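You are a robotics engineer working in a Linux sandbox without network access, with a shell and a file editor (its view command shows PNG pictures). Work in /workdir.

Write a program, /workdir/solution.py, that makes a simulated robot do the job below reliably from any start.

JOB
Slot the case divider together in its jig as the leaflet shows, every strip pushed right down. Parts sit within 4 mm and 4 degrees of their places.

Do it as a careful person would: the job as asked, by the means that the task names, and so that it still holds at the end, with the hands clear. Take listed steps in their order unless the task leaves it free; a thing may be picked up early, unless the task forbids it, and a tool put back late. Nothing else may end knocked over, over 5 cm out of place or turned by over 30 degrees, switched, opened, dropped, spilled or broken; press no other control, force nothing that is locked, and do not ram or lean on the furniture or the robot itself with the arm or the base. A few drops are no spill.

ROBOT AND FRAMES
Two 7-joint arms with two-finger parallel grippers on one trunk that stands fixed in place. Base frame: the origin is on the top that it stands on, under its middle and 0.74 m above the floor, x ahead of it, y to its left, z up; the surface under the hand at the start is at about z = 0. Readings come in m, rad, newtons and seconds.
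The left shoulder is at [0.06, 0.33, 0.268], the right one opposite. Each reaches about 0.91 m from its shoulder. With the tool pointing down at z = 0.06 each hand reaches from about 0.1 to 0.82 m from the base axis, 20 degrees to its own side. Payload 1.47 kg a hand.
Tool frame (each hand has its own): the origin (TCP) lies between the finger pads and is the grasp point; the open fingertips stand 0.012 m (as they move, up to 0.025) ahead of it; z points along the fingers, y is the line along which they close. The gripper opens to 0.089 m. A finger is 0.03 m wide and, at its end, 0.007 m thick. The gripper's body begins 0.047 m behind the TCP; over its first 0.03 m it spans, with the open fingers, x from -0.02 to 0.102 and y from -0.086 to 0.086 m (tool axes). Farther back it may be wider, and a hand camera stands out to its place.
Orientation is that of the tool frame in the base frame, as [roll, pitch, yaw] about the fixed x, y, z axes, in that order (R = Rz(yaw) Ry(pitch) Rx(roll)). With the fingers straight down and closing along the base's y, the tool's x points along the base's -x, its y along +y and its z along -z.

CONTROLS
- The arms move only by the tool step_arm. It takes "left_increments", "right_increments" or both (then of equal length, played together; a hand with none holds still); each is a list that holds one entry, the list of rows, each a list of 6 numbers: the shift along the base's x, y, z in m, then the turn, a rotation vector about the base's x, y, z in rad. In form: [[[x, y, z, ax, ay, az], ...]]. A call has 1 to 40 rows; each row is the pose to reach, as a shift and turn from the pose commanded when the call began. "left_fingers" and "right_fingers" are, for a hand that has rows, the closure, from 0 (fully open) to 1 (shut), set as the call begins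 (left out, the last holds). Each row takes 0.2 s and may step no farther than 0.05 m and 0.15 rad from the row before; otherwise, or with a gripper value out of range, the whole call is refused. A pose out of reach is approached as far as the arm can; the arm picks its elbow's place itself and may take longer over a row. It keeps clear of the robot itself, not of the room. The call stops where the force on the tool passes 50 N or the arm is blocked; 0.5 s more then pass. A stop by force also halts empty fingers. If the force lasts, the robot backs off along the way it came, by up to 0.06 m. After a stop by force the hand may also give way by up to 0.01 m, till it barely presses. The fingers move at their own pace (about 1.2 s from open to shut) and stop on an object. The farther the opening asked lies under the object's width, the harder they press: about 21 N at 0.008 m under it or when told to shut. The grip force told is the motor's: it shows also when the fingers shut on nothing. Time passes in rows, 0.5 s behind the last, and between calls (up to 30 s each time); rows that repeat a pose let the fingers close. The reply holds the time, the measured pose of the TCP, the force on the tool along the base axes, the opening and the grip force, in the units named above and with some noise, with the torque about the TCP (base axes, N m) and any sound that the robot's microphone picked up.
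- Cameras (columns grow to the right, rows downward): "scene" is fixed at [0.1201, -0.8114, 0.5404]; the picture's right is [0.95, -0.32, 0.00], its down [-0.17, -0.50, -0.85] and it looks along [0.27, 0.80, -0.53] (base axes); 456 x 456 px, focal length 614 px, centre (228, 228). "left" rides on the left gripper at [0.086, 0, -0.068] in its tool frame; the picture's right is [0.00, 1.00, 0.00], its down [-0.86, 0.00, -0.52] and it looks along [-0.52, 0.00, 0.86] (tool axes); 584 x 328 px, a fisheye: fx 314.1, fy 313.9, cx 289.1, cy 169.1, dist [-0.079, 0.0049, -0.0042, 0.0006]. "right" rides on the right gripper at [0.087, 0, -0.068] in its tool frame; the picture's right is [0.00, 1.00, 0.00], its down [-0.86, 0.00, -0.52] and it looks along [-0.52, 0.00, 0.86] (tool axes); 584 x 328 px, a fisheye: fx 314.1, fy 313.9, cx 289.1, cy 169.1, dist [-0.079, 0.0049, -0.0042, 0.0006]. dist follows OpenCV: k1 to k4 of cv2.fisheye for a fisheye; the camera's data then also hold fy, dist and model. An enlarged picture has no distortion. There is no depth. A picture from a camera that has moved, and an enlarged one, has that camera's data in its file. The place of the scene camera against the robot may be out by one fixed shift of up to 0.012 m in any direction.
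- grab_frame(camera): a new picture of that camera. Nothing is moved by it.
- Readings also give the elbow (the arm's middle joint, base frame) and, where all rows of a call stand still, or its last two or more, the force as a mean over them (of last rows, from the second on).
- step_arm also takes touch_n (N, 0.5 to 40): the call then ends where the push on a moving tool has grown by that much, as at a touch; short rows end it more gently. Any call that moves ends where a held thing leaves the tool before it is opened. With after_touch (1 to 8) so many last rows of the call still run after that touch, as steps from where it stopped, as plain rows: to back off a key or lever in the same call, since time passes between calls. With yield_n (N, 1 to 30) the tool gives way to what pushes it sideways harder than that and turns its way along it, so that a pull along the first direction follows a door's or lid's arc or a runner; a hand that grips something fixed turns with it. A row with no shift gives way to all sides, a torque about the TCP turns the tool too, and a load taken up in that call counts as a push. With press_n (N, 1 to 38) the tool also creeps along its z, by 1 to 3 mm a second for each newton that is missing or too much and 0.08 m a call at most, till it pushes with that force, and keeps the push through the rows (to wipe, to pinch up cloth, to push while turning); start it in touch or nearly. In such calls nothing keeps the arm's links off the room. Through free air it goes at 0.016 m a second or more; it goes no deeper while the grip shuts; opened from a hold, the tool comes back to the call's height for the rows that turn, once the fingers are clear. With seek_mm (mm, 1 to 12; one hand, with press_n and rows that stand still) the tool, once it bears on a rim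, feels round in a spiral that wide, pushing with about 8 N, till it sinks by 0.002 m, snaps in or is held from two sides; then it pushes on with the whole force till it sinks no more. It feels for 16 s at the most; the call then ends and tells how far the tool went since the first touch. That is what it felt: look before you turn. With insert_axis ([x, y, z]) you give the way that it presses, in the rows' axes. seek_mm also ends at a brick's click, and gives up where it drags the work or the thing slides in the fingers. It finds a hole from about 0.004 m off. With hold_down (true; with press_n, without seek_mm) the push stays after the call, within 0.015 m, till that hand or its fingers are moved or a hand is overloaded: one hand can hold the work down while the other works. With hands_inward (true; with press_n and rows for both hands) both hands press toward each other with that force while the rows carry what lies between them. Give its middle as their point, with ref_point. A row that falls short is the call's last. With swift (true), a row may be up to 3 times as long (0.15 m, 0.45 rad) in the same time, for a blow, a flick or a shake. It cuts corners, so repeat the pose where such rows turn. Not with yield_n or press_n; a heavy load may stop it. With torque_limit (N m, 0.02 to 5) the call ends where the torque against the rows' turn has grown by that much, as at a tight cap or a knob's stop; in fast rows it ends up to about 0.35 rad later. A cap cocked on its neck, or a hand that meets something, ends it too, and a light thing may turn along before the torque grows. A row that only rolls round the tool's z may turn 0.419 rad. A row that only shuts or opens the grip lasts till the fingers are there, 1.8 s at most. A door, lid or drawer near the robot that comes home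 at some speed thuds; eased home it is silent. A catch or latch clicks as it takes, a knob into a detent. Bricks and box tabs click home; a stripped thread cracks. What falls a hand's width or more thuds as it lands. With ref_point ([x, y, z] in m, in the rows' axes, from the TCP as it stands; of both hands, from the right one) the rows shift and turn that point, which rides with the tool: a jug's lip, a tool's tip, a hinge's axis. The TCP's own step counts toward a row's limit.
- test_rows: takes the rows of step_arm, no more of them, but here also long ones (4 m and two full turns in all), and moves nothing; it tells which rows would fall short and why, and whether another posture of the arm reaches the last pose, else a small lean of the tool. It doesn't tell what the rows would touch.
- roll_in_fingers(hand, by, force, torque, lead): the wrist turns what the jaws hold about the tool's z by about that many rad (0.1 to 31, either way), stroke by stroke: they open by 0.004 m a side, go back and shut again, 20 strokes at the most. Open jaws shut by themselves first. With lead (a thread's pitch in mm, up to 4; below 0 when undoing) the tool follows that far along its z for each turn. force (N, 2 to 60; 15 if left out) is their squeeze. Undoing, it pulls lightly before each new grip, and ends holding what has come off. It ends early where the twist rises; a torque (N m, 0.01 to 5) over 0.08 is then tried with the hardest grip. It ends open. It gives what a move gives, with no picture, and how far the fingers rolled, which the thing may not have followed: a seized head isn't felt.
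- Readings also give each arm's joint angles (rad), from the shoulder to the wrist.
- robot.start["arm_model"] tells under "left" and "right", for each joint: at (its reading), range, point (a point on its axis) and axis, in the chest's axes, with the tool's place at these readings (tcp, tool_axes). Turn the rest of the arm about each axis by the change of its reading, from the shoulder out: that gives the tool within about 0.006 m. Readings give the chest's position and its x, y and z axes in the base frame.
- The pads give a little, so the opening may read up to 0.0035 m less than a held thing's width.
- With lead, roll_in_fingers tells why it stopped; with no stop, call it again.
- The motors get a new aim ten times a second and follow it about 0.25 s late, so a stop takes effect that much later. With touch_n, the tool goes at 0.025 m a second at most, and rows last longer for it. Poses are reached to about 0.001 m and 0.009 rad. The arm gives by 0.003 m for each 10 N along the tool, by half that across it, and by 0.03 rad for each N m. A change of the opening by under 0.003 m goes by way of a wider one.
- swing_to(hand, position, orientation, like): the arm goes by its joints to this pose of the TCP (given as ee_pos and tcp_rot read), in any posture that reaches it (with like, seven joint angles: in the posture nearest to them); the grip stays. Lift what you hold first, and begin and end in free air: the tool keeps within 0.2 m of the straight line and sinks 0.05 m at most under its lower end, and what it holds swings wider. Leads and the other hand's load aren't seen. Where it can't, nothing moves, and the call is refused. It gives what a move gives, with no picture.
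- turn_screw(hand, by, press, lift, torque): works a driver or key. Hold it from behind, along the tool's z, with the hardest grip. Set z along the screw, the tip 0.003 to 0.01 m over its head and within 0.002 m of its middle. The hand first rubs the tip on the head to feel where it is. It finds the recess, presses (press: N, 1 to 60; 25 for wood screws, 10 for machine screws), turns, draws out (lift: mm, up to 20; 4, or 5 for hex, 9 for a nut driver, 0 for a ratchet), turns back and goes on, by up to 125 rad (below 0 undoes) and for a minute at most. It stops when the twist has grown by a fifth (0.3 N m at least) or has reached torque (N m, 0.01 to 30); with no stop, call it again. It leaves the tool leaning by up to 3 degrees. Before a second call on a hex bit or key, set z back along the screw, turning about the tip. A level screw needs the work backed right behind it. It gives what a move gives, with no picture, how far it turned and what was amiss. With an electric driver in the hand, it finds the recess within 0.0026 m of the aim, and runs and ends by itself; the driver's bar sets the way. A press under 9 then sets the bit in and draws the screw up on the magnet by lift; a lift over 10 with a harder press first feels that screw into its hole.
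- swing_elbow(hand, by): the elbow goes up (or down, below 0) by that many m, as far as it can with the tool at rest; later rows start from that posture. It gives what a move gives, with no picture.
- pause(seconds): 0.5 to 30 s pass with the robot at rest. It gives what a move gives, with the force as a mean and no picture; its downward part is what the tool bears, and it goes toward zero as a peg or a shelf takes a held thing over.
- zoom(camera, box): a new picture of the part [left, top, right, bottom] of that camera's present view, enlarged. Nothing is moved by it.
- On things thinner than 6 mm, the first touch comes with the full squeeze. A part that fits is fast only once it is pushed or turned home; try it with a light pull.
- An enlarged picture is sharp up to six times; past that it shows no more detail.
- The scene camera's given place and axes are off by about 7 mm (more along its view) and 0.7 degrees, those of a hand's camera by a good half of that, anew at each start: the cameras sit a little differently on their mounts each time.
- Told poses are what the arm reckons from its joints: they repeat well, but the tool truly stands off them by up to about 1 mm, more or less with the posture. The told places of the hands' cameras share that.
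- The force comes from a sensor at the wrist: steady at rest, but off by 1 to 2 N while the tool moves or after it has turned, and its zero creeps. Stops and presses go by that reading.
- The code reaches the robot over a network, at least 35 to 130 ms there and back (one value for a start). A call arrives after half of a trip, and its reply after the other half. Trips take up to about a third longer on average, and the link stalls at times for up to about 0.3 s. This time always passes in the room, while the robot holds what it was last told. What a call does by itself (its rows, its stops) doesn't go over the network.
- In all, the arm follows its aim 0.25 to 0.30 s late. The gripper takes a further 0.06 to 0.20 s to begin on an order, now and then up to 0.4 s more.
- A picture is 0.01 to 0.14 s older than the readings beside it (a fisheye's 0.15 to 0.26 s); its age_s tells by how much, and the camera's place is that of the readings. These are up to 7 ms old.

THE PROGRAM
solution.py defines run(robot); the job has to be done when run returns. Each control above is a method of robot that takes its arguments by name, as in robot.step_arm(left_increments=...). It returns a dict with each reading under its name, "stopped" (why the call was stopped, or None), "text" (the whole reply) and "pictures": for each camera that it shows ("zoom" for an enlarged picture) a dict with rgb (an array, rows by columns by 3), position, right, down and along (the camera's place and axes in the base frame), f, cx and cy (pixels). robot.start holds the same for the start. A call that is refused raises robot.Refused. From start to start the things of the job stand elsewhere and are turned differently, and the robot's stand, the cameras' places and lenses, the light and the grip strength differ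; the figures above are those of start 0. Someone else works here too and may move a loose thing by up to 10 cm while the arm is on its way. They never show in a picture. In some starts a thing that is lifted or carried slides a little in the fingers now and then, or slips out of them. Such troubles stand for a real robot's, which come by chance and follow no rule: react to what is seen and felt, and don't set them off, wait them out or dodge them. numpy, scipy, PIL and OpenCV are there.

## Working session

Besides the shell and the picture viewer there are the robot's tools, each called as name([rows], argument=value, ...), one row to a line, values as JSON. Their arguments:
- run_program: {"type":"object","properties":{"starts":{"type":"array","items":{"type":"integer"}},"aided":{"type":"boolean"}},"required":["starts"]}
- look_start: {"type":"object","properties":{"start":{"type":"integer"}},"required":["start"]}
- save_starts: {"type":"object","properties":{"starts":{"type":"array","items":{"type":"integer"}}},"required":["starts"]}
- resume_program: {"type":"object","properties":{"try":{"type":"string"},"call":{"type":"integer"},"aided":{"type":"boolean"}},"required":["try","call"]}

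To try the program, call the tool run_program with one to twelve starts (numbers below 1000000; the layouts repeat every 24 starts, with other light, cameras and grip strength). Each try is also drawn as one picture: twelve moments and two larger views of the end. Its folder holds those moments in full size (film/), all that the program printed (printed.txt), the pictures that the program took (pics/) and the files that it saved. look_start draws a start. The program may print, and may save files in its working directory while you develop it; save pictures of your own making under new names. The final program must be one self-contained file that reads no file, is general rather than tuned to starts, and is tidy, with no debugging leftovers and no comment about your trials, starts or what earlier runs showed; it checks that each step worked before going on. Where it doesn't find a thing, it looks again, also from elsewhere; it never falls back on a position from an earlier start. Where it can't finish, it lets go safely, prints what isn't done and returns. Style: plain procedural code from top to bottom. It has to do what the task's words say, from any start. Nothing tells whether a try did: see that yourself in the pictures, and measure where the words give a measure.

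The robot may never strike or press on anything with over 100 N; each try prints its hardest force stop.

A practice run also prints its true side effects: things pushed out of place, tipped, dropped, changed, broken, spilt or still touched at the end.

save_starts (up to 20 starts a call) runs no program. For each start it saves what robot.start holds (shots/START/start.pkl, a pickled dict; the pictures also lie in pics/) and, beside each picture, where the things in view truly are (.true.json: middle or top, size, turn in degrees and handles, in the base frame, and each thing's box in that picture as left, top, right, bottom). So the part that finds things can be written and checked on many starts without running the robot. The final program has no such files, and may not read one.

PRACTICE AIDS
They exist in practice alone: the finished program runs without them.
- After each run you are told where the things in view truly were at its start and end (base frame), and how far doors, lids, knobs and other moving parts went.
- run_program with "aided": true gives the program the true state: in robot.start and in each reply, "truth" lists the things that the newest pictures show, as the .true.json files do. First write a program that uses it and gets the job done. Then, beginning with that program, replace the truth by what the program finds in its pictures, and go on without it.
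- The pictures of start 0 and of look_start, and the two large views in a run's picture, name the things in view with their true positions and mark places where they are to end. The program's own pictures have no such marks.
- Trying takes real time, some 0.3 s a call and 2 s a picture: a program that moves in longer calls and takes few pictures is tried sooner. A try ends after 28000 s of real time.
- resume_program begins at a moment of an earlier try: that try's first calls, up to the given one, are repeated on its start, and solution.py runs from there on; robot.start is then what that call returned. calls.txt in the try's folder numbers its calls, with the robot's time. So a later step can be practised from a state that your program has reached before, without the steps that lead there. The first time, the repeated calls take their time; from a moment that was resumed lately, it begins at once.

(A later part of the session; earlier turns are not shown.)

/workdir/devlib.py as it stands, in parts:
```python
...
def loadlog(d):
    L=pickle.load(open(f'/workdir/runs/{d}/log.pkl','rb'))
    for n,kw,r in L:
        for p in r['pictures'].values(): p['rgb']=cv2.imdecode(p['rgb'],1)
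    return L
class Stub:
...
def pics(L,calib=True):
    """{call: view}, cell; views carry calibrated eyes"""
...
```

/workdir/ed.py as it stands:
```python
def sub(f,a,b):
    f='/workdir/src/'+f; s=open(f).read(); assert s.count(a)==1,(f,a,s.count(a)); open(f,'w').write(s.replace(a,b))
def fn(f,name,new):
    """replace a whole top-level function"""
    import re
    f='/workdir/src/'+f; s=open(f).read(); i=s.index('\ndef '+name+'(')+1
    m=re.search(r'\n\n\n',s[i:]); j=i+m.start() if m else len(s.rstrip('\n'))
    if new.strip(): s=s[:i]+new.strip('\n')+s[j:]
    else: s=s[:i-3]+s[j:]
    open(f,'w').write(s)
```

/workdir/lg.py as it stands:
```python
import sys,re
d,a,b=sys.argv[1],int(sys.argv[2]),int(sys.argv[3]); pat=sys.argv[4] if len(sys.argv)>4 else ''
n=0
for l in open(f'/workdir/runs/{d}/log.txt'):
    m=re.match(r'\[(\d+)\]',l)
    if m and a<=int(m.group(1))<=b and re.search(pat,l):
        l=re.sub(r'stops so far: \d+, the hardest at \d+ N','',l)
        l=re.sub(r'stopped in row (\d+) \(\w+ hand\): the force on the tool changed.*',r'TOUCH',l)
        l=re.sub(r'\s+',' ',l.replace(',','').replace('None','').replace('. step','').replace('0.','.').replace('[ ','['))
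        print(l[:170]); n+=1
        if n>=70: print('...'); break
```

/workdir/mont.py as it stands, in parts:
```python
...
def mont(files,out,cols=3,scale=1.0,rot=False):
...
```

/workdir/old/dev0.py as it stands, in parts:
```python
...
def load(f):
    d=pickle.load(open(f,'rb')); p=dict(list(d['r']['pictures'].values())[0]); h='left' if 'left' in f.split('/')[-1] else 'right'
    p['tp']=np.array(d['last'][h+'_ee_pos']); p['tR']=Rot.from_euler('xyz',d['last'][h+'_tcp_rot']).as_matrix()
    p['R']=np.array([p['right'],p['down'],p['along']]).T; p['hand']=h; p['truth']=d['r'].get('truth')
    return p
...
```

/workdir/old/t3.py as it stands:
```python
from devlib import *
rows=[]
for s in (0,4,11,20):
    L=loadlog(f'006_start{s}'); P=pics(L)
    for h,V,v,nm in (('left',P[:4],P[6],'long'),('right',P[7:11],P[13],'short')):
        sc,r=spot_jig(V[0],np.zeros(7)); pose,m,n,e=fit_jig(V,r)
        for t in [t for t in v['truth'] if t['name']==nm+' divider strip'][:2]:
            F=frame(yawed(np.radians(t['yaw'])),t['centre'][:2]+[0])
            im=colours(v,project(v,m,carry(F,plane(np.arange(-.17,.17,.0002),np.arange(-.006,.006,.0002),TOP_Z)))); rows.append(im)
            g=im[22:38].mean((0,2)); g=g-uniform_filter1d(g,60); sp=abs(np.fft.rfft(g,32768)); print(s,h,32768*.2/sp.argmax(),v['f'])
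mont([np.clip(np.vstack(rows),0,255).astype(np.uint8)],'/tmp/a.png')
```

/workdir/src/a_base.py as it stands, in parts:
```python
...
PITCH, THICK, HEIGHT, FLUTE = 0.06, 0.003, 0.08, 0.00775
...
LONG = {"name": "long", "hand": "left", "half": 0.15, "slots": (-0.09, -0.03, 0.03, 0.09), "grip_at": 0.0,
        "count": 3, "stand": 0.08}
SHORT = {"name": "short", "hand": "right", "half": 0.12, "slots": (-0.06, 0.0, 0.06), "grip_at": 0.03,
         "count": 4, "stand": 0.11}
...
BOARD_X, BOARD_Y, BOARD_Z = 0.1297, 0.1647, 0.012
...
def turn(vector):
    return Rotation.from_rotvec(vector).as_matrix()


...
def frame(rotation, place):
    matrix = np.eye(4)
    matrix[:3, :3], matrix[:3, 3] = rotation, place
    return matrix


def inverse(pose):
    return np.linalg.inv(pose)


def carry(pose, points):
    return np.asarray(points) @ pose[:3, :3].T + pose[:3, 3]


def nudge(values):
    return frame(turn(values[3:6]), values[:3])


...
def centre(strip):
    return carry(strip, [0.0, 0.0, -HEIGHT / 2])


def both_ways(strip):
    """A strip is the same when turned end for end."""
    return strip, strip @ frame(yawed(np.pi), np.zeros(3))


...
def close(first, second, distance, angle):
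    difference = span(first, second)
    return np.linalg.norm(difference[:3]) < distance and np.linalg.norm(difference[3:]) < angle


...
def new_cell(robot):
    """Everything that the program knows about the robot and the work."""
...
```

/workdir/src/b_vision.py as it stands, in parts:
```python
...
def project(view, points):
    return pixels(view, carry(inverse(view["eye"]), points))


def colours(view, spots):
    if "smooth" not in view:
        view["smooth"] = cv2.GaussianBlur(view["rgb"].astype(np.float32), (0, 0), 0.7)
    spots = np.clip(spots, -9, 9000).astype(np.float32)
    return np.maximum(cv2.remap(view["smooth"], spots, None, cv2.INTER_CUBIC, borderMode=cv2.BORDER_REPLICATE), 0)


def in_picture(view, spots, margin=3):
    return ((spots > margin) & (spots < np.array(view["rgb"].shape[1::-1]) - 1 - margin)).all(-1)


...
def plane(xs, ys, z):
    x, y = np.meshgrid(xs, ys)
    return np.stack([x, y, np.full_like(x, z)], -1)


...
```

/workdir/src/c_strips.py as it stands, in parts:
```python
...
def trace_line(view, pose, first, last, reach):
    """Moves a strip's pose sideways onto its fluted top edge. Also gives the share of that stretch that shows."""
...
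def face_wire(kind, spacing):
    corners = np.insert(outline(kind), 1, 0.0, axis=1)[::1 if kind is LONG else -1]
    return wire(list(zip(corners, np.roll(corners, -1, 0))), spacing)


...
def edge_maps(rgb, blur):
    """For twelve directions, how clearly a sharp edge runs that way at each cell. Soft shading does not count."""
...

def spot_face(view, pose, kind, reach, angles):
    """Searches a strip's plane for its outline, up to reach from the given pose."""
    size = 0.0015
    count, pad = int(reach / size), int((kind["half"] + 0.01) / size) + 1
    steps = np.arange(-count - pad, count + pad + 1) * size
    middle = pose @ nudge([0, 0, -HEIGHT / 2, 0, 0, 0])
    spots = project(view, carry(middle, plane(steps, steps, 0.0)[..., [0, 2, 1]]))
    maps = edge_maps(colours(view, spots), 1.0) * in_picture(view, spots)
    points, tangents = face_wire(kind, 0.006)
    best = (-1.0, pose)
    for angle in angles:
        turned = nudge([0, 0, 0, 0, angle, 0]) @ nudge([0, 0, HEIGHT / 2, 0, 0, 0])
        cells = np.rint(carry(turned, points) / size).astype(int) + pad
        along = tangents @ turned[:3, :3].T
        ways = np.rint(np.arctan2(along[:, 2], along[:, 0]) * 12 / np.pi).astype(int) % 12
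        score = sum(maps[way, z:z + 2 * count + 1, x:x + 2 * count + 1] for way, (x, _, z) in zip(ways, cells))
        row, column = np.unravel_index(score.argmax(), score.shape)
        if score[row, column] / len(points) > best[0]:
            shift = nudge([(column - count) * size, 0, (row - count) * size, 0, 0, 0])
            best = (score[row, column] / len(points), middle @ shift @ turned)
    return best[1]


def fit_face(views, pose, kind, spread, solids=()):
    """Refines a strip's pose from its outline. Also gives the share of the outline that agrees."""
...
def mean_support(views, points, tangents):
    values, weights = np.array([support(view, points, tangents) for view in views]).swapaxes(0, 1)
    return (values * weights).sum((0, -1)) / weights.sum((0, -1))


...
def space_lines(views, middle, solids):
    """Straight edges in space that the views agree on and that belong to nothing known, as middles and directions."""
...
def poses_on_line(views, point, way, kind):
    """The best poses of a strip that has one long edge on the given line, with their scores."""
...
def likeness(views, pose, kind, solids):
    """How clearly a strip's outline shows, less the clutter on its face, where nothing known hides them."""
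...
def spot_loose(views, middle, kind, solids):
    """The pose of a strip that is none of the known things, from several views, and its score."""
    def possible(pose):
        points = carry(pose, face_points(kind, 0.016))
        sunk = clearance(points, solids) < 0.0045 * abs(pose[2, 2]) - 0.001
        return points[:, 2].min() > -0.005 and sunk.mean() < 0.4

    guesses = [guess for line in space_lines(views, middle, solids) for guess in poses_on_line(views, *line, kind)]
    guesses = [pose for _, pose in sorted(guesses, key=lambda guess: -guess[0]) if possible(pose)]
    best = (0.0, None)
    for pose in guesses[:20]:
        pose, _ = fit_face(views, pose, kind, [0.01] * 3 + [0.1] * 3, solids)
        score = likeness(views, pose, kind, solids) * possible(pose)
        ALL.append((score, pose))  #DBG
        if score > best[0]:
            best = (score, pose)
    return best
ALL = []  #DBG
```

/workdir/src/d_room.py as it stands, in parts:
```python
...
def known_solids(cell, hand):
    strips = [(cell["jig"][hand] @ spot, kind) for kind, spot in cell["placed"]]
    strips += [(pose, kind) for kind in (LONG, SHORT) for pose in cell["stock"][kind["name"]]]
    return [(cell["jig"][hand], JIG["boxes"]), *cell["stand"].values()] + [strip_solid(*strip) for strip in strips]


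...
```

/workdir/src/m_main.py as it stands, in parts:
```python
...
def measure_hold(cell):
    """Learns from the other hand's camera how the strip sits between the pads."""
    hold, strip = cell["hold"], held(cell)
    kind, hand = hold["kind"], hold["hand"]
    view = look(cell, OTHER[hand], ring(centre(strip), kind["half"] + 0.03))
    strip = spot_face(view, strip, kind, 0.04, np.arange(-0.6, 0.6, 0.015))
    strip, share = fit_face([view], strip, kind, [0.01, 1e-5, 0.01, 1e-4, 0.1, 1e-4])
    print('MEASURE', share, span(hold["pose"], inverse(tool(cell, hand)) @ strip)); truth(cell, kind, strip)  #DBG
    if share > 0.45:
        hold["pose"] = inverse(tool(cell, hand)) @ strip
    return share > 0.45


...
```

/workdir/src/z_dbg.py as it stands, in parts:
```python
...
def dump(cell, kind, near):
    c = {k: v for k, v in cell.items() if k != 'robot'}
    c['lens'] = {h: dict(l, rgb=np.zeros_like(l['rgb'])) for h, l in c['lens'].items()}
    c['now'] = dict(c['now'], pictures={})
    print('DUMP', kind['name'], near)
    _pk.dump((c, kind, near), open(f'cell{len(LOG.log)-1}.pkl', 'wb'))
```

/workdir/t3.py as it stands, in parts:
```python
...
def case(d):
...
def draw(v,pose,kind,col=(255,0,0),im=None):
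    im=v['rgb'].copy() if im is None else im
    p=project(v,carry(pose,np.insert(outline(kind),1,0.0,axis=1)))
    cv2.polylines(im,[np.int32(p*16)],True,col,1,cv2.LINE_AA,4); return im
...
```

```bash
cd /workdir && d=$(ls runs | tail -1); echo $d; python3 lg.py $d 0 300 'LOOSE|PLAN|SLIDE|DUMP|truth'; python3 lg.py $d 26 40 step
```

```text
023_start45
[2] DUMP long [.3614 -.0506 .1621] 
[15] truth [.358 .008 .014] -2.0 90 [.012 .015] mine-truth mm [-.1 1.2 .9] 
[15] LOOSE long [.3614 -.0506 .04 ] 5 .54 [.3579 .0092 .0149] [1. -.03 -. ] [-.03 -1. .03] 
[18] PLAN 14 0 left cost 2.12 opening .088 local [-. .018 -.039 -1.539 . -. ] lean [. . . -.03] 
[27] DUMP long [.3569 .0105 .1214] 
[40] truth [.364 .024 .014] -5.0 90 [.012 .015] mine-truth mm [.8 .6 .6] 
[40] LOOSE long [.3569 .0105 .04 ] 5 .54 [.3648 .0246 .0146] [-1. .08 -. ] [-.08 -1. .02] 
[43] PLAN 4 0 left cost 2.51 opening .088 local [-.12 .018 -.04 -1.555 . . ] lean [-. -. -. -.08] 
[66] truth [.359 -.05 .161] .0 0 [.121 .202] mine-truth mm [1.8 .2 1.2] 
[26] l 137.0 [.3571 .0105 .1346] F [.1 .2 .1] T [-.01 .02 .0] gap .068 stopped in row 5 (left hand): the held thing left the tool; the commanded pose is now the measured 
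[27] l 138.4 [.3572 .0106 .1346] F [.1 .1 .1] T [-.01 .03 .0] gap .0888 
[29] l 142.1 [.3576 .0099 .2398] F [.1 -.4 .5] T [.07 .01 .0] gap .0888 
[30] l 142.9 [.3577 .0098 .2396] F [.0 -.2 .4] T [.04 .0 -.01] gap .0888 
```

```bash
cd /workdir && cat runs/021_start45/pics/105_zoom.json; cat mont.py; cat > t10.py <<'E'
from t3 import *
import json
cell,kind,mid=pickle.load(open('runs/022_start45/cell43.pkl','rb'))
L=loadlog('022_start45'); raw=new_cell(Stub(L))
def view(n,h):
    j=json.load(open(f'runs/021_start45/pics/{n:03d}_zoom.json'))
    rgb=cv2.imread(f'runs/021_start45/pics/{n:03d}_zoom.png')[...,::-1].copy()
    ax=Rotation.from_matrix(np.array([j['right'],j['down'],j['along']]).T).as_matrix()
    t=frame(ax,j['position'])@inverse(raw['mount'][h])
    return dict(j,rgb=rgb,eye=t@cell['mount'][h],hands=[(t,0.089)])
V=[view(n,'left') for n in (105,107,109,111,114)]
S=known_solids(cell,'left')
sc,pose=spot_loose(V,np.array([.357,.01,.04]),kind,S)
print(sc,centre(pose),pose[:3,:3])
for s,p in ALL: print(round(s,2),centre(p),p[:3,2].round(2))
mont([draw(v,pose,kind) for v in V],'t1.png',3,1.0)
E
python3 t10.py
```

```text
{"position": [0.3207, 0.0063, 0.4552], "right": [-0.0024, -1.0, -0.0039], "down": [-0.9942, 0.0029, -0.1077], "along": [0.1077, 0.0036, -0.9942], "f": 454.0, "cx": 290.9, "cy": 282.4, "age_s": 0.23}import sys, numpy as np
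from PIL import Image
def mont(files,out,cols=3,scale=1.0,rot=False):
    ims=[Image.open(f).convert('RGB') if isinstance(f,str) else Image.fromarray(f) for f in files]
    if rot: ims=[i.rotate(180) for i in ims]
    ims=[i.resize((int(i.width*scale),int(i.height*scale)),Image.LANCZOS) for i in ims]
    w=max(i.width for i in ims); h=max(i.height for i in ims)
    cols=min(cols,len(ims))
    M=Image.new('RGB',(w*cols,h*((len(ims)+cols-1)//cols)))
    for k,i in enumerate(ims): M.paste(i,((k%cols)*w,(k//cols)*h))
    M.save(out)
if __name__=='__main__':
    mont(sys.argv[4:],sys.argv[1],int(sys.argv[2]),float(sys.argv[3]))
0.24737422099943585 [0.5844 0.0078 0.0401] [[ 0.0593 -0.8799  0.4714]
 [-0.9982 -0.0473  0.0372]
 [-0.0105 -0.4728 -0.8811]]
0.16 [ 0.5821 -0.0012  0.0444] [-0.52 -0.03  0.85]
0.2 [0.5819 0.0168 0.0449] [ 0.5   0.04 -0.87]
0.16 [ 0.5824 -0.0045  0.0437] [-0.52 -0.03  0.86]
0.16 [0.5805 0.0309 0.0431] [ 0.52  0.04 -0.86]
0.21 [0.5975 0.0178 0.043 ] [ 0.21  0.01 -0.98]
0.2 [0.5978 0.0165 0.0427] [-0.21 -0.01  0.98]
0.21 [0.5836 0.0012 0.0453] [ 0.48  0.03 -0.88]
0.16 [ 0.5824 -0.0045  0.0437] [-0.52 -0.03  0.86]
0.21 [0.5975 0.018  0.043 ] [ 0.21  0.01 -0.98]
0.2 [0.5978 0.0158 0.0428] [-0.21 -0.01  0.98]
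0.18 [ 0.5832 -0.0067  0.0444] [-0.5  -0.03  0.86]
0.16 [0.5805 0.0313 0.0432] [ 0.52  0.04 -0.86]
0.16 [ 0.5833 -0.0198  0.0444] [-0.52 -0.03  0.86]
0.25 [0.5844 0.0078 0.0401] [ 0.47  0.04 -0.88]
0.08 [ 0.2539 -0.0379  0.0385] [-0.56 -0.   -0.83]
0.16 [ 0.5823 -0.002   0.0436] [-0.52 -0.03  0.86]
0.11 [ 0.2552 -0.0378  0.0417] [-0.58 -0.   -0.82]
0.16 [0.5947 0.0239 0.059 ] [ 0.13 -0.07 -0.99]
0.2 [0.5824 0.0086 0.0449] [ 0.5   0.04 -0.87]
0.17 [0.5867 0.0097 0.0412] [ 0.52  0.03 -0.85]
```

View /workdir/t1.png

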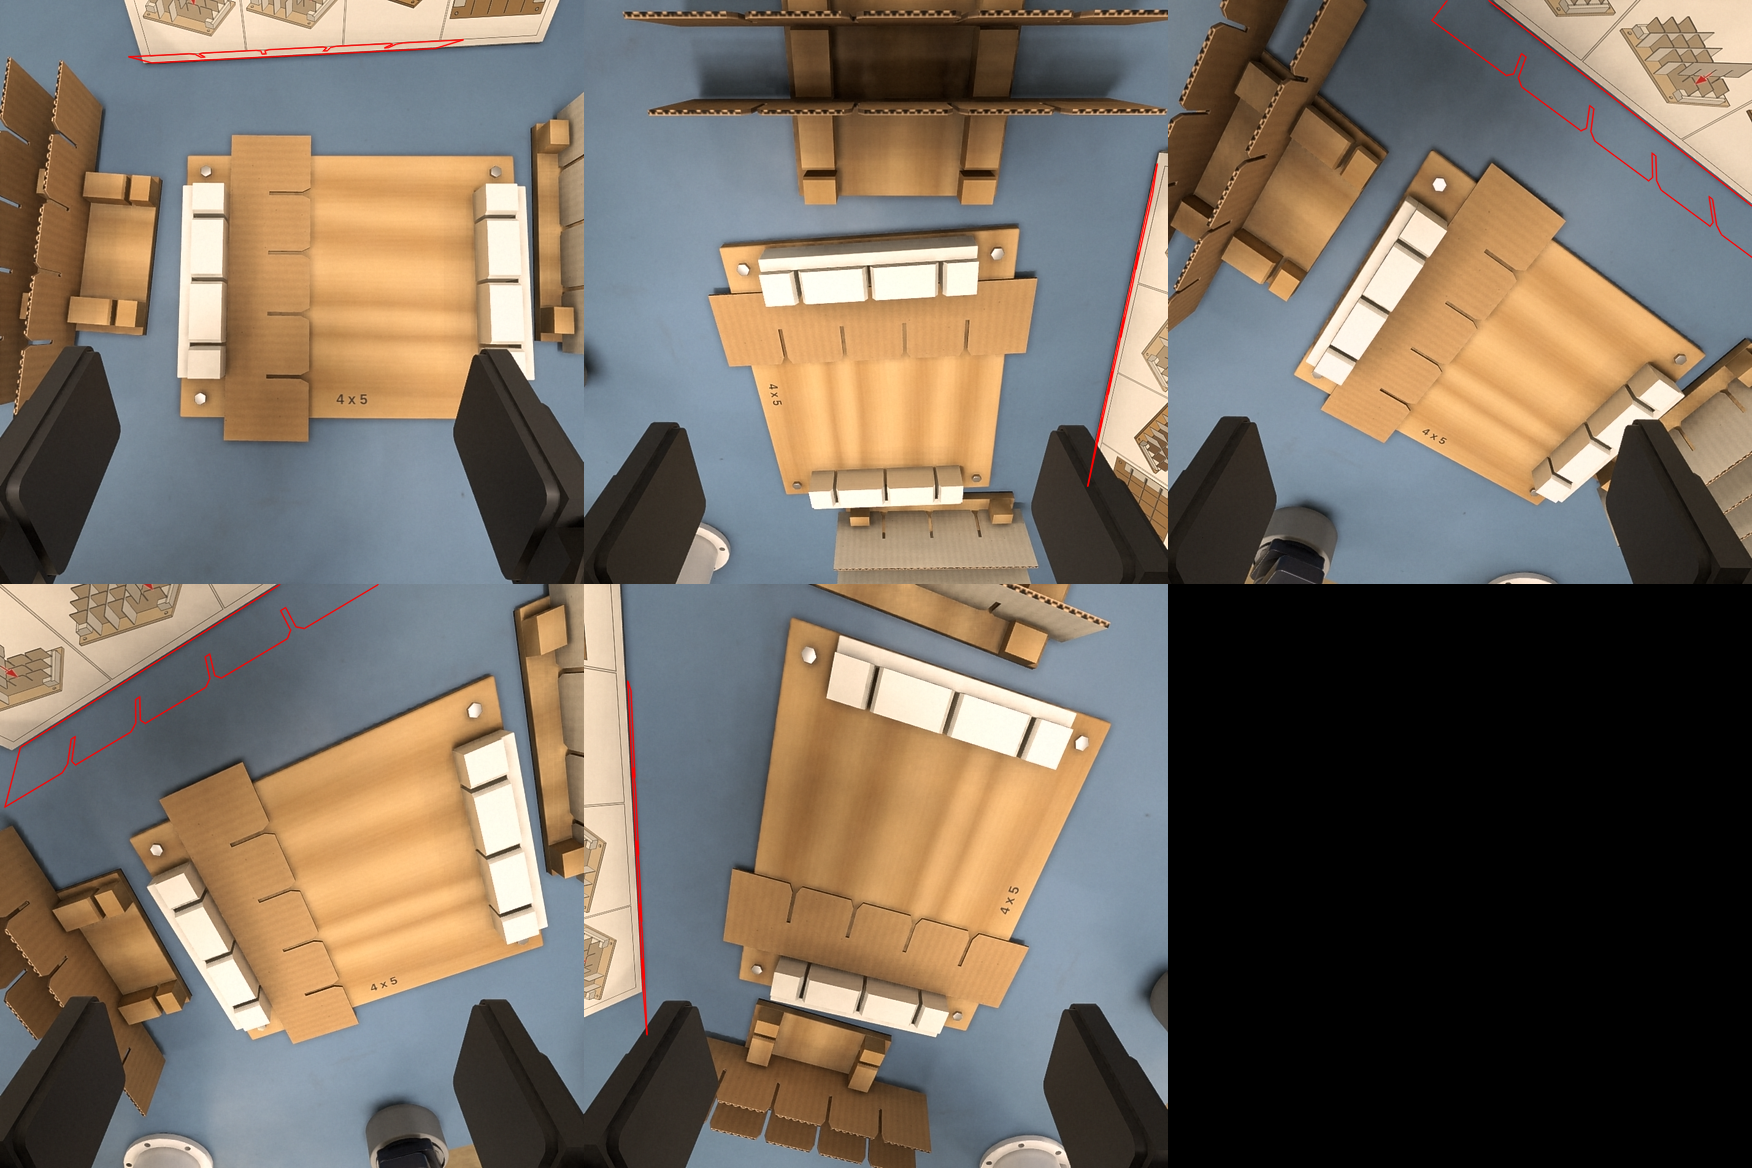

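```bash
cd /workdir && cat >> t10.py <<'E'
T=frame(np.c_[[1,0,0],[0,0,1],[0,-1,0]],[0.359,0.031-0.04,0.0140])
T,sh=fit_face(V,T,kind,[0.01]*3+[0.1]*3,S); print(centre(T),sh,likeness(V,T,kind,S))
pts,tg=face_wire(kind,0.014); print('ms',mean_support(V,carry(T,pts),tg@T[:3,:3].T))
lines=space_lines(V,np.array([.357,.01,.04]),S); print(len(lines))
for i,(p,w) in enumerate(lines):
    l=carry(inverse(T),p)
    if abs(l[0])<0.16 and abs(l[1])<0.006 and -0.085<l[2]<0.005:
        print(i,l,w@T[:3,:3],[(round(s,2),centre(q).round(3)) for s,q in poses_on_line(V,p,w,kind)])
G=sorted([g for line in lines for g in poses_on_line(V,*line,kind)],key=lambda g:-g[0]); print([round(g[0],2) for g in G[:100:5]])
print(sum(p[0]>0.54 for p,w in lines))
E
python3 t10.py | tail -n +24; ls runs; ls runs/*/cell*.pkl | wc -l
```

```text
[0.3614 0.0319 0.0129] 0.39888268156424583 0.3111293711112458
ms 0.33409117894229257
120
4 [ 0.151   0.0021 -0.0415] [ 0.0029  0.0097 -0.9999] [(np.float64(0.13), array([0.552, 0.048, 0.02 ])), (np.float64(0.14), array([0.553, 0.11 , 0.02 ])), (np.float64(0.12), array([0.553, 0.104, 0.014])), (np.float64(0.13), array([0.553, 0.11 , 0.014])), (np.float64(0.12), array([0.551, 0.054, 0.026])), (np.float64(0.12), array([0.551, 0.052, 0.026]))]
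6 [-0.154  -0.0033 -0.0416] [-0.0073  0.0052 -1.    ] [(np.float64(0.21), array([ 0.239, -0.039,  0.035])), (np.float64(0.2), array([ 0.239, -0.063,  0.036])), (np.float64(0.18), array([ 0.232, -0.067,  0.042])), (np.float64(0.18), array([ 0.232, -0.039,  0.042])), (np.float64(0.15), array([ 0.242, -0.063,  0.031])), (np.float64(0.14), array([ 0.242, -0.041,  0.031]))]
16 [-0.1532  0.0001 -0.0414] [-0.0124 -0.0161 -0.9998] [(np.float64(0.2), array([ 0.241, -0.039,  0.04 ])), (np.float64(0.19), array([ 0.241, -0.039,  0.04 ])), (np.float64(0.17), array([ 0.234, -0.059,  0.047])), (np.float64(0.18), array([ 0.234, -0.039,  0.046])), (np.float64(0.14), array([0.243, 0.005, 0.033])), (np.float64(0.13), array([ 0.244, -0.039,  0.035]))]
21 [ 0.1507 -0.0022 -0.0397] [-0.0021  0.0011  1.    ] [(np.float64(0.12), array([0.552, 0.104, 0.014])), (np.float64(0.14), array([0.552, 0.114, 0.014])), (np.float64(0.12), array([0.551, 0.056, 0.021])), (np.float64(0.13), array([0.551, 0.114, 0.02 ])), (np.float64(0.11), array([0.542, 0.051, 0.037])), (np.float64(0.11), array([0.542, 0.051, 0.037]))]
25 [ 0.1545 -0.0058 -0.0422] [ 0.0002  0.0158 -0.9999] [(np.float64(0.13), array([0.555, 0.057, 0.014])), (np.float64(0.14), array([0.555, 0.057, 0.014])), (np.float64(0.12), array([0.556, 0.107, 0.008])), (np.float64(0.14), array([0.556, 0.115, 0.008])), (np.float64(0.12), array([0.554, 0.049, 0.02 ])), (np.float64(0.12), array([0.554, 0.049, 0.02 ]))]
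29 [ 0.1502  0.0055 -0.0423] [-0.     -0.026   0.9997] [(np.float64(0.12), array([0.551, 0.049, 0.022])), (np.float64(0.13), array([0.551, 0.049, 0.022])), (np.float64(0.12), array([0.55 , 0.053, 0.028])), (np.float64(0.12), array([0.55 , 0.053, 0.028])), (np.float64(0.1), array([0.552, 0.053, 0.017])), (np.float64(0.12), array([0.552, 0.109, 0.017]))]
32 [-0.0936 -0.0001 -0.0218] [-0.0008 -0.0482 -0.9988] [(np.float64(0.14), array([ 0.28 , -0.047,  0.055])), (np.float64(0.15), array([ 0.28 , -0.089,  0.058])), (np.float64(0.16), array([ 0.271, -0.033,  0.056])), (np.float64(0.17), array([ 0.271, -0.063,  0.058])), (np.float64(0.1), array([0.257, 0.003, 0.053])), (np.float64(0.11), array([0.257, 0.019, 0.052]))]
39 [-0.152  -0.002  -0.0406] [-0.0138 -0.0765  0.997 ] [(np.float64(0.2), array([ 0.239, -0.041,  0.032])), (np.float64(0.19), array([ 0.239, -0.041,  0.032])), (np.float64(0.17), array([ 0.232, -0.063,  0.037])), (np.float64(0.17), array([ 0.232, -0.079,  0.036])), (np.float64(0.15), array([ 0.242, -0.076,  0.024])), (np.float64(0.14), array([ 0.243, -0.04 ,  0.027]))]
45 [-0.0933  0.0018 -0.0215] [ 0.0439  0.1599 -0.9862] [(np.float64(0.15), array([ 0.277, -0.036,  0.047])), (np.float64(0.15), array([ 0.278, -0.02 ,  0.049])), (np.float64(0.13), array([ 0.268, -0.085,  0.041])), (np.float64(0.13), array([ 0.271, -0.022,  0.05 ])), (np.float64(0.11), array([ 0.254, -0.04 ,  0.046])), (np.float64(0.13), array([ 0.254, -0.044,  0.045]))]
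57 [-0.0331  0.001  -0.0226] [ 0.0124 -0.046  -0.9989] [(np.float64(0.14), array([0.291, 0.124, 0.014])), (np.float64(0.14), array([0.29 , 0.076, 0.017])), (np.float64(0.12), array([0.303, 0.141, 0.036])), (np.float64(0.13), array([0.303, 0.123, 0.037])), (np.float64(0.12), array([0.312, 0.075, 0.047])), (np.float64(0.13), array([0.312, 0.075, 0.047]))]
59 [-0.0931  0.0025 -0.0221] [-0.0553 -0.1229 -0.9909] [(np.float64(0.15), array([ 0.285, -0.049,  0.063])), (np.float64(0.15), array([ 0.285, -0.057,  0.064])), (np.float64(0.15), array([ 0.275, -0.011,  0.06 ])), (np.float64(0.15), array([ 0.275, -0.011,  0.06 ])), (np.float64(0.1), array([0.253, 0.079, 0.045])), (np.float64(0.11), array([0.253, 0.079, 0.045]))]
67 [-0.15    0.0023 -0.0428] [-0.0031 -0.0545  0.9985] [(np.float64(0.2), array([ 0.242, -0.04 ,  0.038])), (np.float64(0.19), array([ 0.242, -0.04 ,  0.038])), (np.float64(0.16), array([ 0.236, -0.012,  0.045])), (np.float64(0.16), array([ 0.236, -0.04 ,  0.044])), (np.float64(0.13), array([ 0.227, -0.036,  0.049])), (np.float64(0.13), array([ 0.227, -0.046,  0.049]))]
86 [ 0.0277  0.0018 -0.022 ] [ 0.0136 -0.0314 -0.9994] [(np.float64(0.16), array([0.427, 0.142, 0.028])), (np.float64(0.16), array([0.426, 0.118, 0.029])), (np.float64(0.12), array([0.414, 0.143, 0.042])), (np.float64(0.12), array([0.413, 0.119, 0.043])), (np.float64(0.1), array([0.389, 0.144, 0.049])), (np.float64(0.1), array([0.389, 0.12 , 0.05 ]))]
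92 [ 0.0879  0.0023 -0.0217] [ 0.0173 -0.027  -0.9995] [(np.float64(0.16), array([0.459, 0.058, 0.052])), (np.float64(0.17), array([0.461, 0.112, 0.05 ])), (np.float64(0.11), array([0.477, 0.066, 0.043])), (np.float64(0.13), array([0.477, 0.066, 0.043])), (np.float64(0.1), array([0.485, 0.111, 0.033])), (np.float64(0.12), array([0.484, 0.077, 0.035]))]
101 [-0.0887  0.0002 -0.0201] [0.0285 0.0679 0.9973] [(np.float64(0.13), array([0.283, 0.01 , 0.052])), (np.float64(0.14), array([ 0.284, -0.032,  0.056])), (np.float64(0.12), array([0.272, 0.128, 0.044])), (np.float64(0.12), array([ 0.275, -0.012,  0.056])), (np.float64(0.1), array([0.257, 0.077, 0.046])), (np.float64(0.11), array([0.257, 0.071, 0.046]))]
113 [ 0.0926  0.0025 -0.0224] [ 0.0165 -0.0197  0.9997] [(np.float64(0.15), array([ 0.478, -0.066,  0.047])), (np.float64(0.17), array([ 0.478, -0.042,  0.048])), (np.float64(0.15), array([ 0.461, -0.066,  0.055])), (np.float64(0.16), array([ 0.461, -0.086,  0.055])), (np.float64(0.12), array([ 0.486, -0.098,  0.04 ])), (np.float64(0.12), array([ 0.486, -0.102,  0.04 ]))]
117 [ 0.027  -0.0003 -0.0207] [-0.016  -0.1186 -0.9928] [(np.float64(0.14), array([0.422, 0.14 , 0.014])), (np.float64(0.14), array([0.423, 0.12 , 0.017])), (np.float64(0.12), array([0.409, 0.118, 0.032])), (np.float64(0.12), array([0.409, 0.122, 0.032])), (np.float64(0.11), array([0.402, 0.101, 0.038])), (np.float64(0.11), array([0.402, 0.121, 0.036]))]
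[np.float64(0.51), np.float64(0.43), np.float64(0.4), np.float64(0.39), np.float64(0.37), np.float64(0.37), np.float64(0.36), np.float64(0.36), np.float64(0.36), np.float64(0.36), np.float64(0.35), np.float64(0.35), np.float64(0.34), np.float64(0.34), np.float64(0.34), np.float64(0.33), np.float64(0.33), np.float64(0.33), np.float64(0.32), np.float64(0.32)]
22
003_start1
004_start1
005_start1
006_start0
006_start11
006_start12
006_start20
006_start4
006_start5
007_start11
008_start11
008_start12
008_start13
008_start9
009_start0
010_start10
010_start12
010_start2
010_start3
010_start6
010_start7
010_start8
010_start9
011_start10
011_start14
011_start15
011_start16
011_start17
011_start18
011_start19
011_start20
011_start21
011_start22
011_start23
011_start3
012_start19
013_start10
014_start3
015_start17
016_start10
017_start0
017_start1
017_start12
017_start2
017_start4
017_start5
017_start6
017_start7
018_start0
019_start0
020_start0
021_start24
021_start31
021_start36
021_start45
022_start45
023_start45
64
```

```bash
cd /workdir && cat > mkdata.py <<'E'
"""collect all find_loose view sets -> data/*.pkl"""
from t3 import *
import os,json
os.makedirs('data',exist_ok=True)
def save(name,V,cell,kind,mid,h,truth):
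    for k in (LONG,SHORT):
        st=cell['stock'][k['name']]
        tr=[trace_line(V[0],p,-k['half'],k['half'],0.008) for p in st]
        st[:]=[s if sh>0.4 else p for p,(s,sh) in zip(st,tr)]
    S=known_solids(cell,h)
    known=[centre(p) for p,b in S if len(b)==1]
    T=[t for t in truth if t['name']==kind['name']+' divider strip' and all(np.linalg.norm(t['centre']-k)>0.007 for k in known)]
    for v in V: v.pop('smooth',None); v.pop('edges',None)
    pickle.dump((V,S,kind['name'],mid,T,cell),open(f'data/{name}.pkl','wb'))
for d in sys.argv[1:]:
    if d=='old':
        for d in sorted(os.listdir('runs')):
            if d[:3] in('010','011') and glob.glob(f'runs/{d}/cell*.pkl'):
                V,cell,kind,mid,h=case(d); save(d,V,cell,kind,mid,h,list({tuple(t['centre']):t for v in V for t in v['truth']}.values()))
        continue
    L=loadlog(d); P,_=pics(L,False); dump=None
    for l in open(f'runs/{d}/log.txt'):
        m=re.match(r'\[(\d+)\] (DUMP|LOOSE) (\w+) \[([^\]]*)\] ?(\d+)?',l)
        if not m: continue
        n=int(m.group(1))
        if m.group(2)=='DUMP': dump=n; continue
        cell,kind,_=pickle.load(open(f'runs/{d}/cell{dump}.pkl','rb'))
        V=[P[k] for k in P if k<=n][-int(m.group(5)):]; h=V[0]['hand']
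        for v in V: v['eye']=v['tool']@cell['mount'][h]
        save(f'{d}_{n}',V,cell,kind,np.array(m.group(4).split(),float),h,list({tuple(t['centre']):t for v in V for t in v['truth']}.values()))
E
python3 mkdata.py old $(ls runs | grep ^017) 022_start45; cat > t10.py <<'E'
from t3 import *
import json
cell,kind,mid=pickle.load(open('runs/022_start45/cell43.pkl','rb'))
L=loadlog('022_start45'); raw=new_cell(Stub(L))
def view(n,h):
    j=json.load(open(f'runs/021_start45/pics/{n:03d}_zoom.json'))
    rgb=cv2.imread(f'runs/021_start45/pics/{n:03d}_zoom.png')[...,::-1].copy()
    ax=Rotation.from_matrix(np.array([j['right'],j['down'],j['along']]).T).as_matrix()
    t=frame(ax,j['position'])@inverse(raw['mount'][h])
    return dict(j,rgb=rgb,eye=t@cell['mount'][h],hands=[(t,0.089)])
for nm,h,ns in(('a','left',(105,107,109,111,114)),('b','right',(119,121,123,125,128))):
    pickle.dump(([view(n,h) for n in ns],known_solids(cell,h),'long',np.array([.357,.01 if h=='left' else -.05,.04]),[dict(centre=[.359,.031,.014],tilt=90)],cell),open(f'data/021_start45_{nm}.pkl','wb'))
E
python3 t10.py; ls data | wc -l; du -sh data; df -h . | tail -1
```

```text
68
406M	data
/dev/vda        252G  3.6G   78G   5% /
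```

```bash
cd /workdir && cp -r src old/src_v3 && python3 - <<'E'
from ed import *
fn('c_strips.py','spot_face','''
def spot_face(views, pose, kind, reach, angles):
    """Searches a strip's plane for its outline, up to reach from the given pose. Gives the best pose at each angle."""
    size = 0.0015
    count, pad = int(reach / size), int((kind["half"] + 0.01) / size) + 1
    steps = np.arange(-count - pad, count + pad + 1) * size
    middle = pose @ nudge([0, 0, -HEIGHT / 2, 0, 0, 0])
    maps, guesses = 0, []
    for view in views:
        spots = project(view, carry(middle, plane(steps, steps, 0.0)[..., [0, 2, 1]]))
        maps = maps + edge_maps(colours(view, spots), 1.0) * in_picture(view, spots) / len(views)
    points, tangents = face_wire(kind, 0.006)
    for angle in angles:
        turned = nudge([0, 0, 0, 0, angle, 0]) @ nudge([0, 0, HEIGHT / 2, 0, 0, 0])
        cells = np.rint(carry(turned, points) / size).astype(int) + pad
        along = tangents @ turned[:3, :3].T
        ways = np.rint(np.arctan2(along[:, 2], along[:, 0]) * 12 / np.pi).astype(int) % 12
        score = sum(maps[way, z:z + 2 * count + 1, x:x + 2 * count + 1] for way, (x, _, z) in zip(ways, cells))
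        row, column = np.unravel_index(score.argmax(), score.shape)
        shift = nudge([(column - count) * size, 0, (row - count) * size, 0, 0, 0])
        guesses.append((score[row, column] / len(points), middle @ shift @ turned))
    return guesses


def leading(guesses, count, possible=None):
    """The poses with the best scores, leaving out those that repeat a better one."""
    poses = []
    for _, pose in sorted(guesses, key=lambda guess: -guess[0]):
        if (len(poses) < count and not any(close(way, other, 0.005, 0.06) for way in both_ways(pose) for other in poses)
                and (possible is None or possible(pose))):
            poses.append(pose)
    return poses
''')
sub('m_main.py','strip = spot_face(view, strip, kind, 0.04, np.arange(-0.6, 0.6, 0.015))','strip, = leading(spot_face([view], strip, kind, 0.04, np.arange(-0.6, 0.6, 0.015)), 1)')
sub('c_strips.py','''    guesses = [pose for _, pose in sorted(guesses, key=lambda guess: -guess[0]) if possible(pose)]
    best = (0.0, None)
    for pose in guesses[:20]:
''','''    poses, best = leading(guesses, 24, possible), (0.0, None)
    for floor in (0.0, BOARD_Z):
        flat = frame(turn([np.pi / 2, 0, 0]), [middle[0], middle[1] - HEIGHT / 2, floor + THICK / 2])
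        poses += leading(spot_face(views, flat, kind, 0.16, np.arange(0, 2 * np.pi, 0.02)), 5, possible)
    for pose in poses:
''')
E
cat > t11.py <<'E'
from t3 import *
import os
from multiprocessing import Pool
cv2.setNumThreads(1)
def job(f):
    V,S,kn,mid,T,cell=pickle.load(open(f,'rb')); kind=LONG if kn=='long' else SHORT
    ALL.clear(); t0=time.time(); sc,pose=spot_loose(V,mid,kind,S)
    pickle.dump(list(ALL),open('cand/'+os.path.basename(f),'wb'))
    err=lambda p:min([np.linalg.norm(centre(p)-t['centre']) for t in T]+[9])
    good=[s for s,p in ALL if err(p)<0.005]; bad=[s for s,p in ALL if err(p)>0.02]
    return '%s %s t%.0f dist %.2f tilt %s good %.2f (%d) bad %.2f err %.1f'%(f[5:-4],kn[0],time.time()-t0,min([np.linalg.norm((t['centre']-mid)[:2]) for t in T]+[9]),[t['tilt'] for t in T],max(good+[0]),len(good),max(bad+[0]),1000*err(pose) if pose is not None else -1)
os.makedirs('cand',exist_ok=True)
with Pool(2) as p:
    for r in p.imap(job,sorted(glob.glob('data/%s*.pkl'%(sys.argv[1] if sys.argv[1:] else '')))): print(r,flush=True)
E
export OMP_NUM_THREADS=1; timeout 3000 python3 t11.py > t11.txt 2>&1; cat t11.txt
```

```text
Still running in the background as job /tmp/bash_jobs.1000/3808251d546f (pid 4609).
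```

```bash
cd /workdir && sed 's/_start/s/' t11.txt
```

```text
011s10 s t18 dist 0.05 tilt [90] good 0.60 (2) bad 0.32 err 0.4
011s14 s t19 dist 0.02 tilt [0] good 0.51 (3) bad 0.33 err 0.5
011s16 l t22 dist 0.00 tilt [0] good 0.54 (8) bad 0.23 err 2.0
011s17 l t20 dist 0.03 tilt [45] good 0.65 (6) bad 0.20 err 1.2
011s18 s t18 dist 0.03 tilt [0, 0] good 0.49 (2) bad 0.35 err 1.2
011s19 s t18 dist 0.02 tilt [90] good 0.63 (1) bad 0.27 err 1.3
011s20 s t18 dist 0.03 tilt [0] good 0.50 (4) bad 0.25 err 2.0
011s21 l t21 dist 0.01 tilt [0] good 0.50 (8) bad 0.14 err 1.8
011s22 l t21 dist 0.00 tilt [0] good 0.53 (6) bad 0.24 err 1.5
011s23 s t18 dist 0.03 tilt [0] good 0.53 (5) bad 0.24 err 1.1
011s3 s t19 dist 0.05 tilt [54] good 0.67 (8) bad 0.32 err 1.4
017s0_186 s t18 dist 0.10 tilt [0] good 0.44 (3) bad 0.30 err 0.2
017s0_198 s t21 dist 0.00 tilt [0] good 0.46 (2) bad 0.31 err 1.7
017s0_279 s t21 dist 0.12 tilt [0] good 0.50 (4) bad 0.28 err 2.5
017s0_291 s t19 dist 0.00 tilt [0] good 0.50 (7) bad 0.24 err 2.5
017s0_345 s t19 dist 0.00 tilt [90] good 0.63 (4) bad 0.23 err 0.7
017s0_86 l t23 dist 0.02 tilt [90] good 0.58 (11) bad 0.23 err 1.3
017s12_171 s t19 dist 0.08 tilt [30] good 0.58 (6) bad 0.33 err 1.7
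017s12_234 s t20 dist 0.08 tilt [46] good 0.63 (5) bad 0.26 err 1.9
017s12_246 s t18 dist 0.00 tilt [46] good 0.64 (5) bad 0.15 err 1.4
017s12_299 s t18 dist 0.00 tilt [5] good 0.43 (4) bad 0.29 err 0.8
017s12_358 s t19 dist 0.00 tilt [3, 2] good 0.45 (4) bad 0.30 err 1.4
017s12_411 s t18 dist 0.00 tilt [3, 2] good 0.45 (2) bad 0.27 err 0.6
017s12_464 s t18 dist 0.00 tilt [3, 3] good 0.44 (2) bad 0.29 err 1.2
017s12_517 s t17 dist 0.00 tilt [3, 3] good 0.41 (2) bad 0.27 err 1.4
017s12_574 s t17 dist 0.00 tilt [3] good 0.44 (2) bad 0.31 err 1.1
017s12_630 s t16 dist 0.00 tilt [3, 1] good 0.43 (7) bad 0.27 err 1.3
017s12_686 s t17 dist 0.00 tilt [3, 3] good 0.38 (4) bad 0.29 err 2.0
017s12_698 s t18 dist 0.03 tilt [3, 3] good 0.39 (3) bad 0.26 err 1.0
017s12_710 s t18 dist 0.15 tilt [3, 3] good 0.37 (2) bad 0.25 err 1.5
017s12_722 s t16 dist 0.00 tilt [3, 3] good 0.40 (6) bad 0.26 err 0.7
017s1_127 l t18 dist 0.06 tilt [3] good 0.52 (11) bad 0.15 err 1.4
017s1_285 s t17 dist 0.03 tilt [23] good 0.60 (3) bad 0.21 err 2.2
017s1_340 s t18 dist 0.05 tilt [61] good 0.64 (17) bad 0.29 err 0.7
017s1_59 l t20 dist 0.04 tilt [90] good 0.55 (6) bad 0.25 err 1.1
017s2_107 l t21 dist 0.00 tilt [47] good 0.62 (3) bad 0.19 err 1.3
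017s2_209 s t18 dist 0.07 tilt [0] good 0.50 (3) bad 0.32 err 1.4
017s2_265 s t18 dist 0.05 tilt [0] good 0.51 (4) bad 0.27 err 0.9
017s2_320 s t17 dist 0.05 tilt [0] good 0.50 (7) bad 0.11 err 1.4
017s2_84 l t21 dist 0.07 tilt [51] good 0.61 (4) bad 0.25 err 0.8
017s4_157 l t21 dist 0.06 tilt [8] good 0.55 (6) bad 0.28 err 1.5
017s4_243 s t19 dist 0.10 tilt [11] good 0.55 (4) bad 0.36 err 0.9
017s4_255 s t19 dist 0.00 tilt [11] good 0.55 (4) bad 0.21 err 0.8
017s4_310 s t19 dist 0.06 tilt [25] good 0.61 (4) bad 0.34 err 1.0
017s4_86 l t23 dist 0.08 tilt [89] good 0.62 (4) bad 0.32 err 2.0
017s4_98 l t22 dist 0.00 tilt [89] good 0.56 (8) bad 0.18 err 2.0
017s5_142 s t17 dist 0.06 tilt [43] good 0.67 (5) bad 0.28 err 2.3
017s5_224 s t17 dist 0.07 tilt [101] good 0.63 (8) bad 0.26 err 1.7
017s5_293 s t17 dist 0.01 tilt [40] good 0.64 (11) bad 0.32 err 1.9
017s6_157 l t19 dist 0.07 tilt [0] good 0.59 (6) bad 0.07 err 0.7
017s6_214 s t17 dist 0.06 tilt [112, 0] good 0.64 (20) bad 0.26 err 1.0
017s6_238 s t16 dist 0.02 tilt [113, 0] good 0.67 (15) bad 0.23 err 1.5
017s6_262 s t15 dist 0.00 tilt [120, 0] good 0.64 (11) bad 0.20 err 2.4
017s6_286 s t15 dist 0.00 tilt [120, 0] good 0.63 (10) bad 0.17 err 2.4
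017s6_310 s t15 dist 0.00 tilt [118, 0] good 0.60 (11) bad 0.22 err 1.9
017s6_334 s t14 dist 0.00 tilt [120, 0] good 0.64 (12) bad 0.20 err 2.7
017s6_361 s t14 dist 0.00 tilt [120, 0] good 0.65 (14) bad 0.20 err 2.2
017s6_382 s t8 dist 0.00 tilt [120, 0] good 0.63 (2) bad 0.24 err 2.2
017s6_406 s t14 dist 0.00 tilt [119, 0] good 0.64 (11) bad 0.23 err 1.0
017s6_60 l t16 dist 0.01 tilt [90] good 0.59 (1) bad 0.28 err 1.5
017s7_155 l t17 dist 0.04 tilt [90] good 0.66 (17) bad 0.07 err 1.1
017s7_224 s t15 dist 0.11 tilt [44] good 0.67 (4) bad 0.33 err 1.8
017s7_236 s t17 dist 0.00 tilt [44] good 0.62 (4) bad 0.29 err 1.2
017s7_317 s t18 dist 0.04 tilt [0] good 0.52 (2) bad 0.34 err 1.5
017s7_57 l t19 dist 0.01 tilt [90] good 0.56 (10) bad 0.27 err 2.6
021s45_a l t19 dist 0.02 tilt [90] good 0.48 (4) bad 0.24 err 2.0
021s45_b l t18 dist 0.08 tilt [90] good 0.51 (5) bad 0.24 err 2.6
022s45_56 l t19 dist 0.02 tilt [90] good 0.54 (7) bad 0.29 err 1.4
```

```bash
cd /workdir && for d in runs/0*; do [ -f $d/log.txt ] && grep "left the tool" $d/log.txt | grep -v 'gap 0.0888' | sed "s|^|$(basename $d) |" | sed 's/F \[.*gap/gap/; s/; the commanded.*//' | cut -c1-150; done | head -30; grep -n "test_rows" runs/021_start36/calls.txt | head; grep -c zoom runs/021_start{24,31,36}/calls.txt
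```

```text
008_start12 [31]   . step l 61.4 [0.3194, 0.0564, 0.1901] gap 0.0 stopped in row 13 (left hand): the held thing left the tool
008_start12 [147]   . step l 294.1 [0.3425, 0.3224, 0.3346] gap 0.0 heard: thud stops so far: 5, the hardest at 73 N stopped in row 16 (left hand): th
010_start7 [58]   . step l 118.8 [0.346, 0.2646, 0.19] gap 0.0 stopped in row 1 (left hand): the held thing left the tool
011_start21 [63]   . step l 113.3 [0.3786, 0.2162, 0.1892] gap 0.0 stopped in row 3 (left hand): the held thing left the tool
017_start6 [320]   . step r 687.5 [0.2166, -0.2626, 0.0388] gap 0.062 stopped in row 4 (right hand): the held thing left the tool
022_start45 [42]   . step l 75.1 [0.3614, -0.0506, 0.1901] gap 0.0 heard: thud stopped in row 11 (left hand): the held thing left the tool
023_start45 [26]   . step l 137.0 [0.3571, 0.0105, 0.1346] gap 0.068 stopped in row 5 (left hand): the held thing left the tool
128:128 241.6 s test_rows
193:193 374.1 s test_rows
310:310 591.1 s test_rows
runs/021_start24/calls.txt:38
runs/021_start31/calls.txt:33
runs/021_start36/calls.txt:54
```

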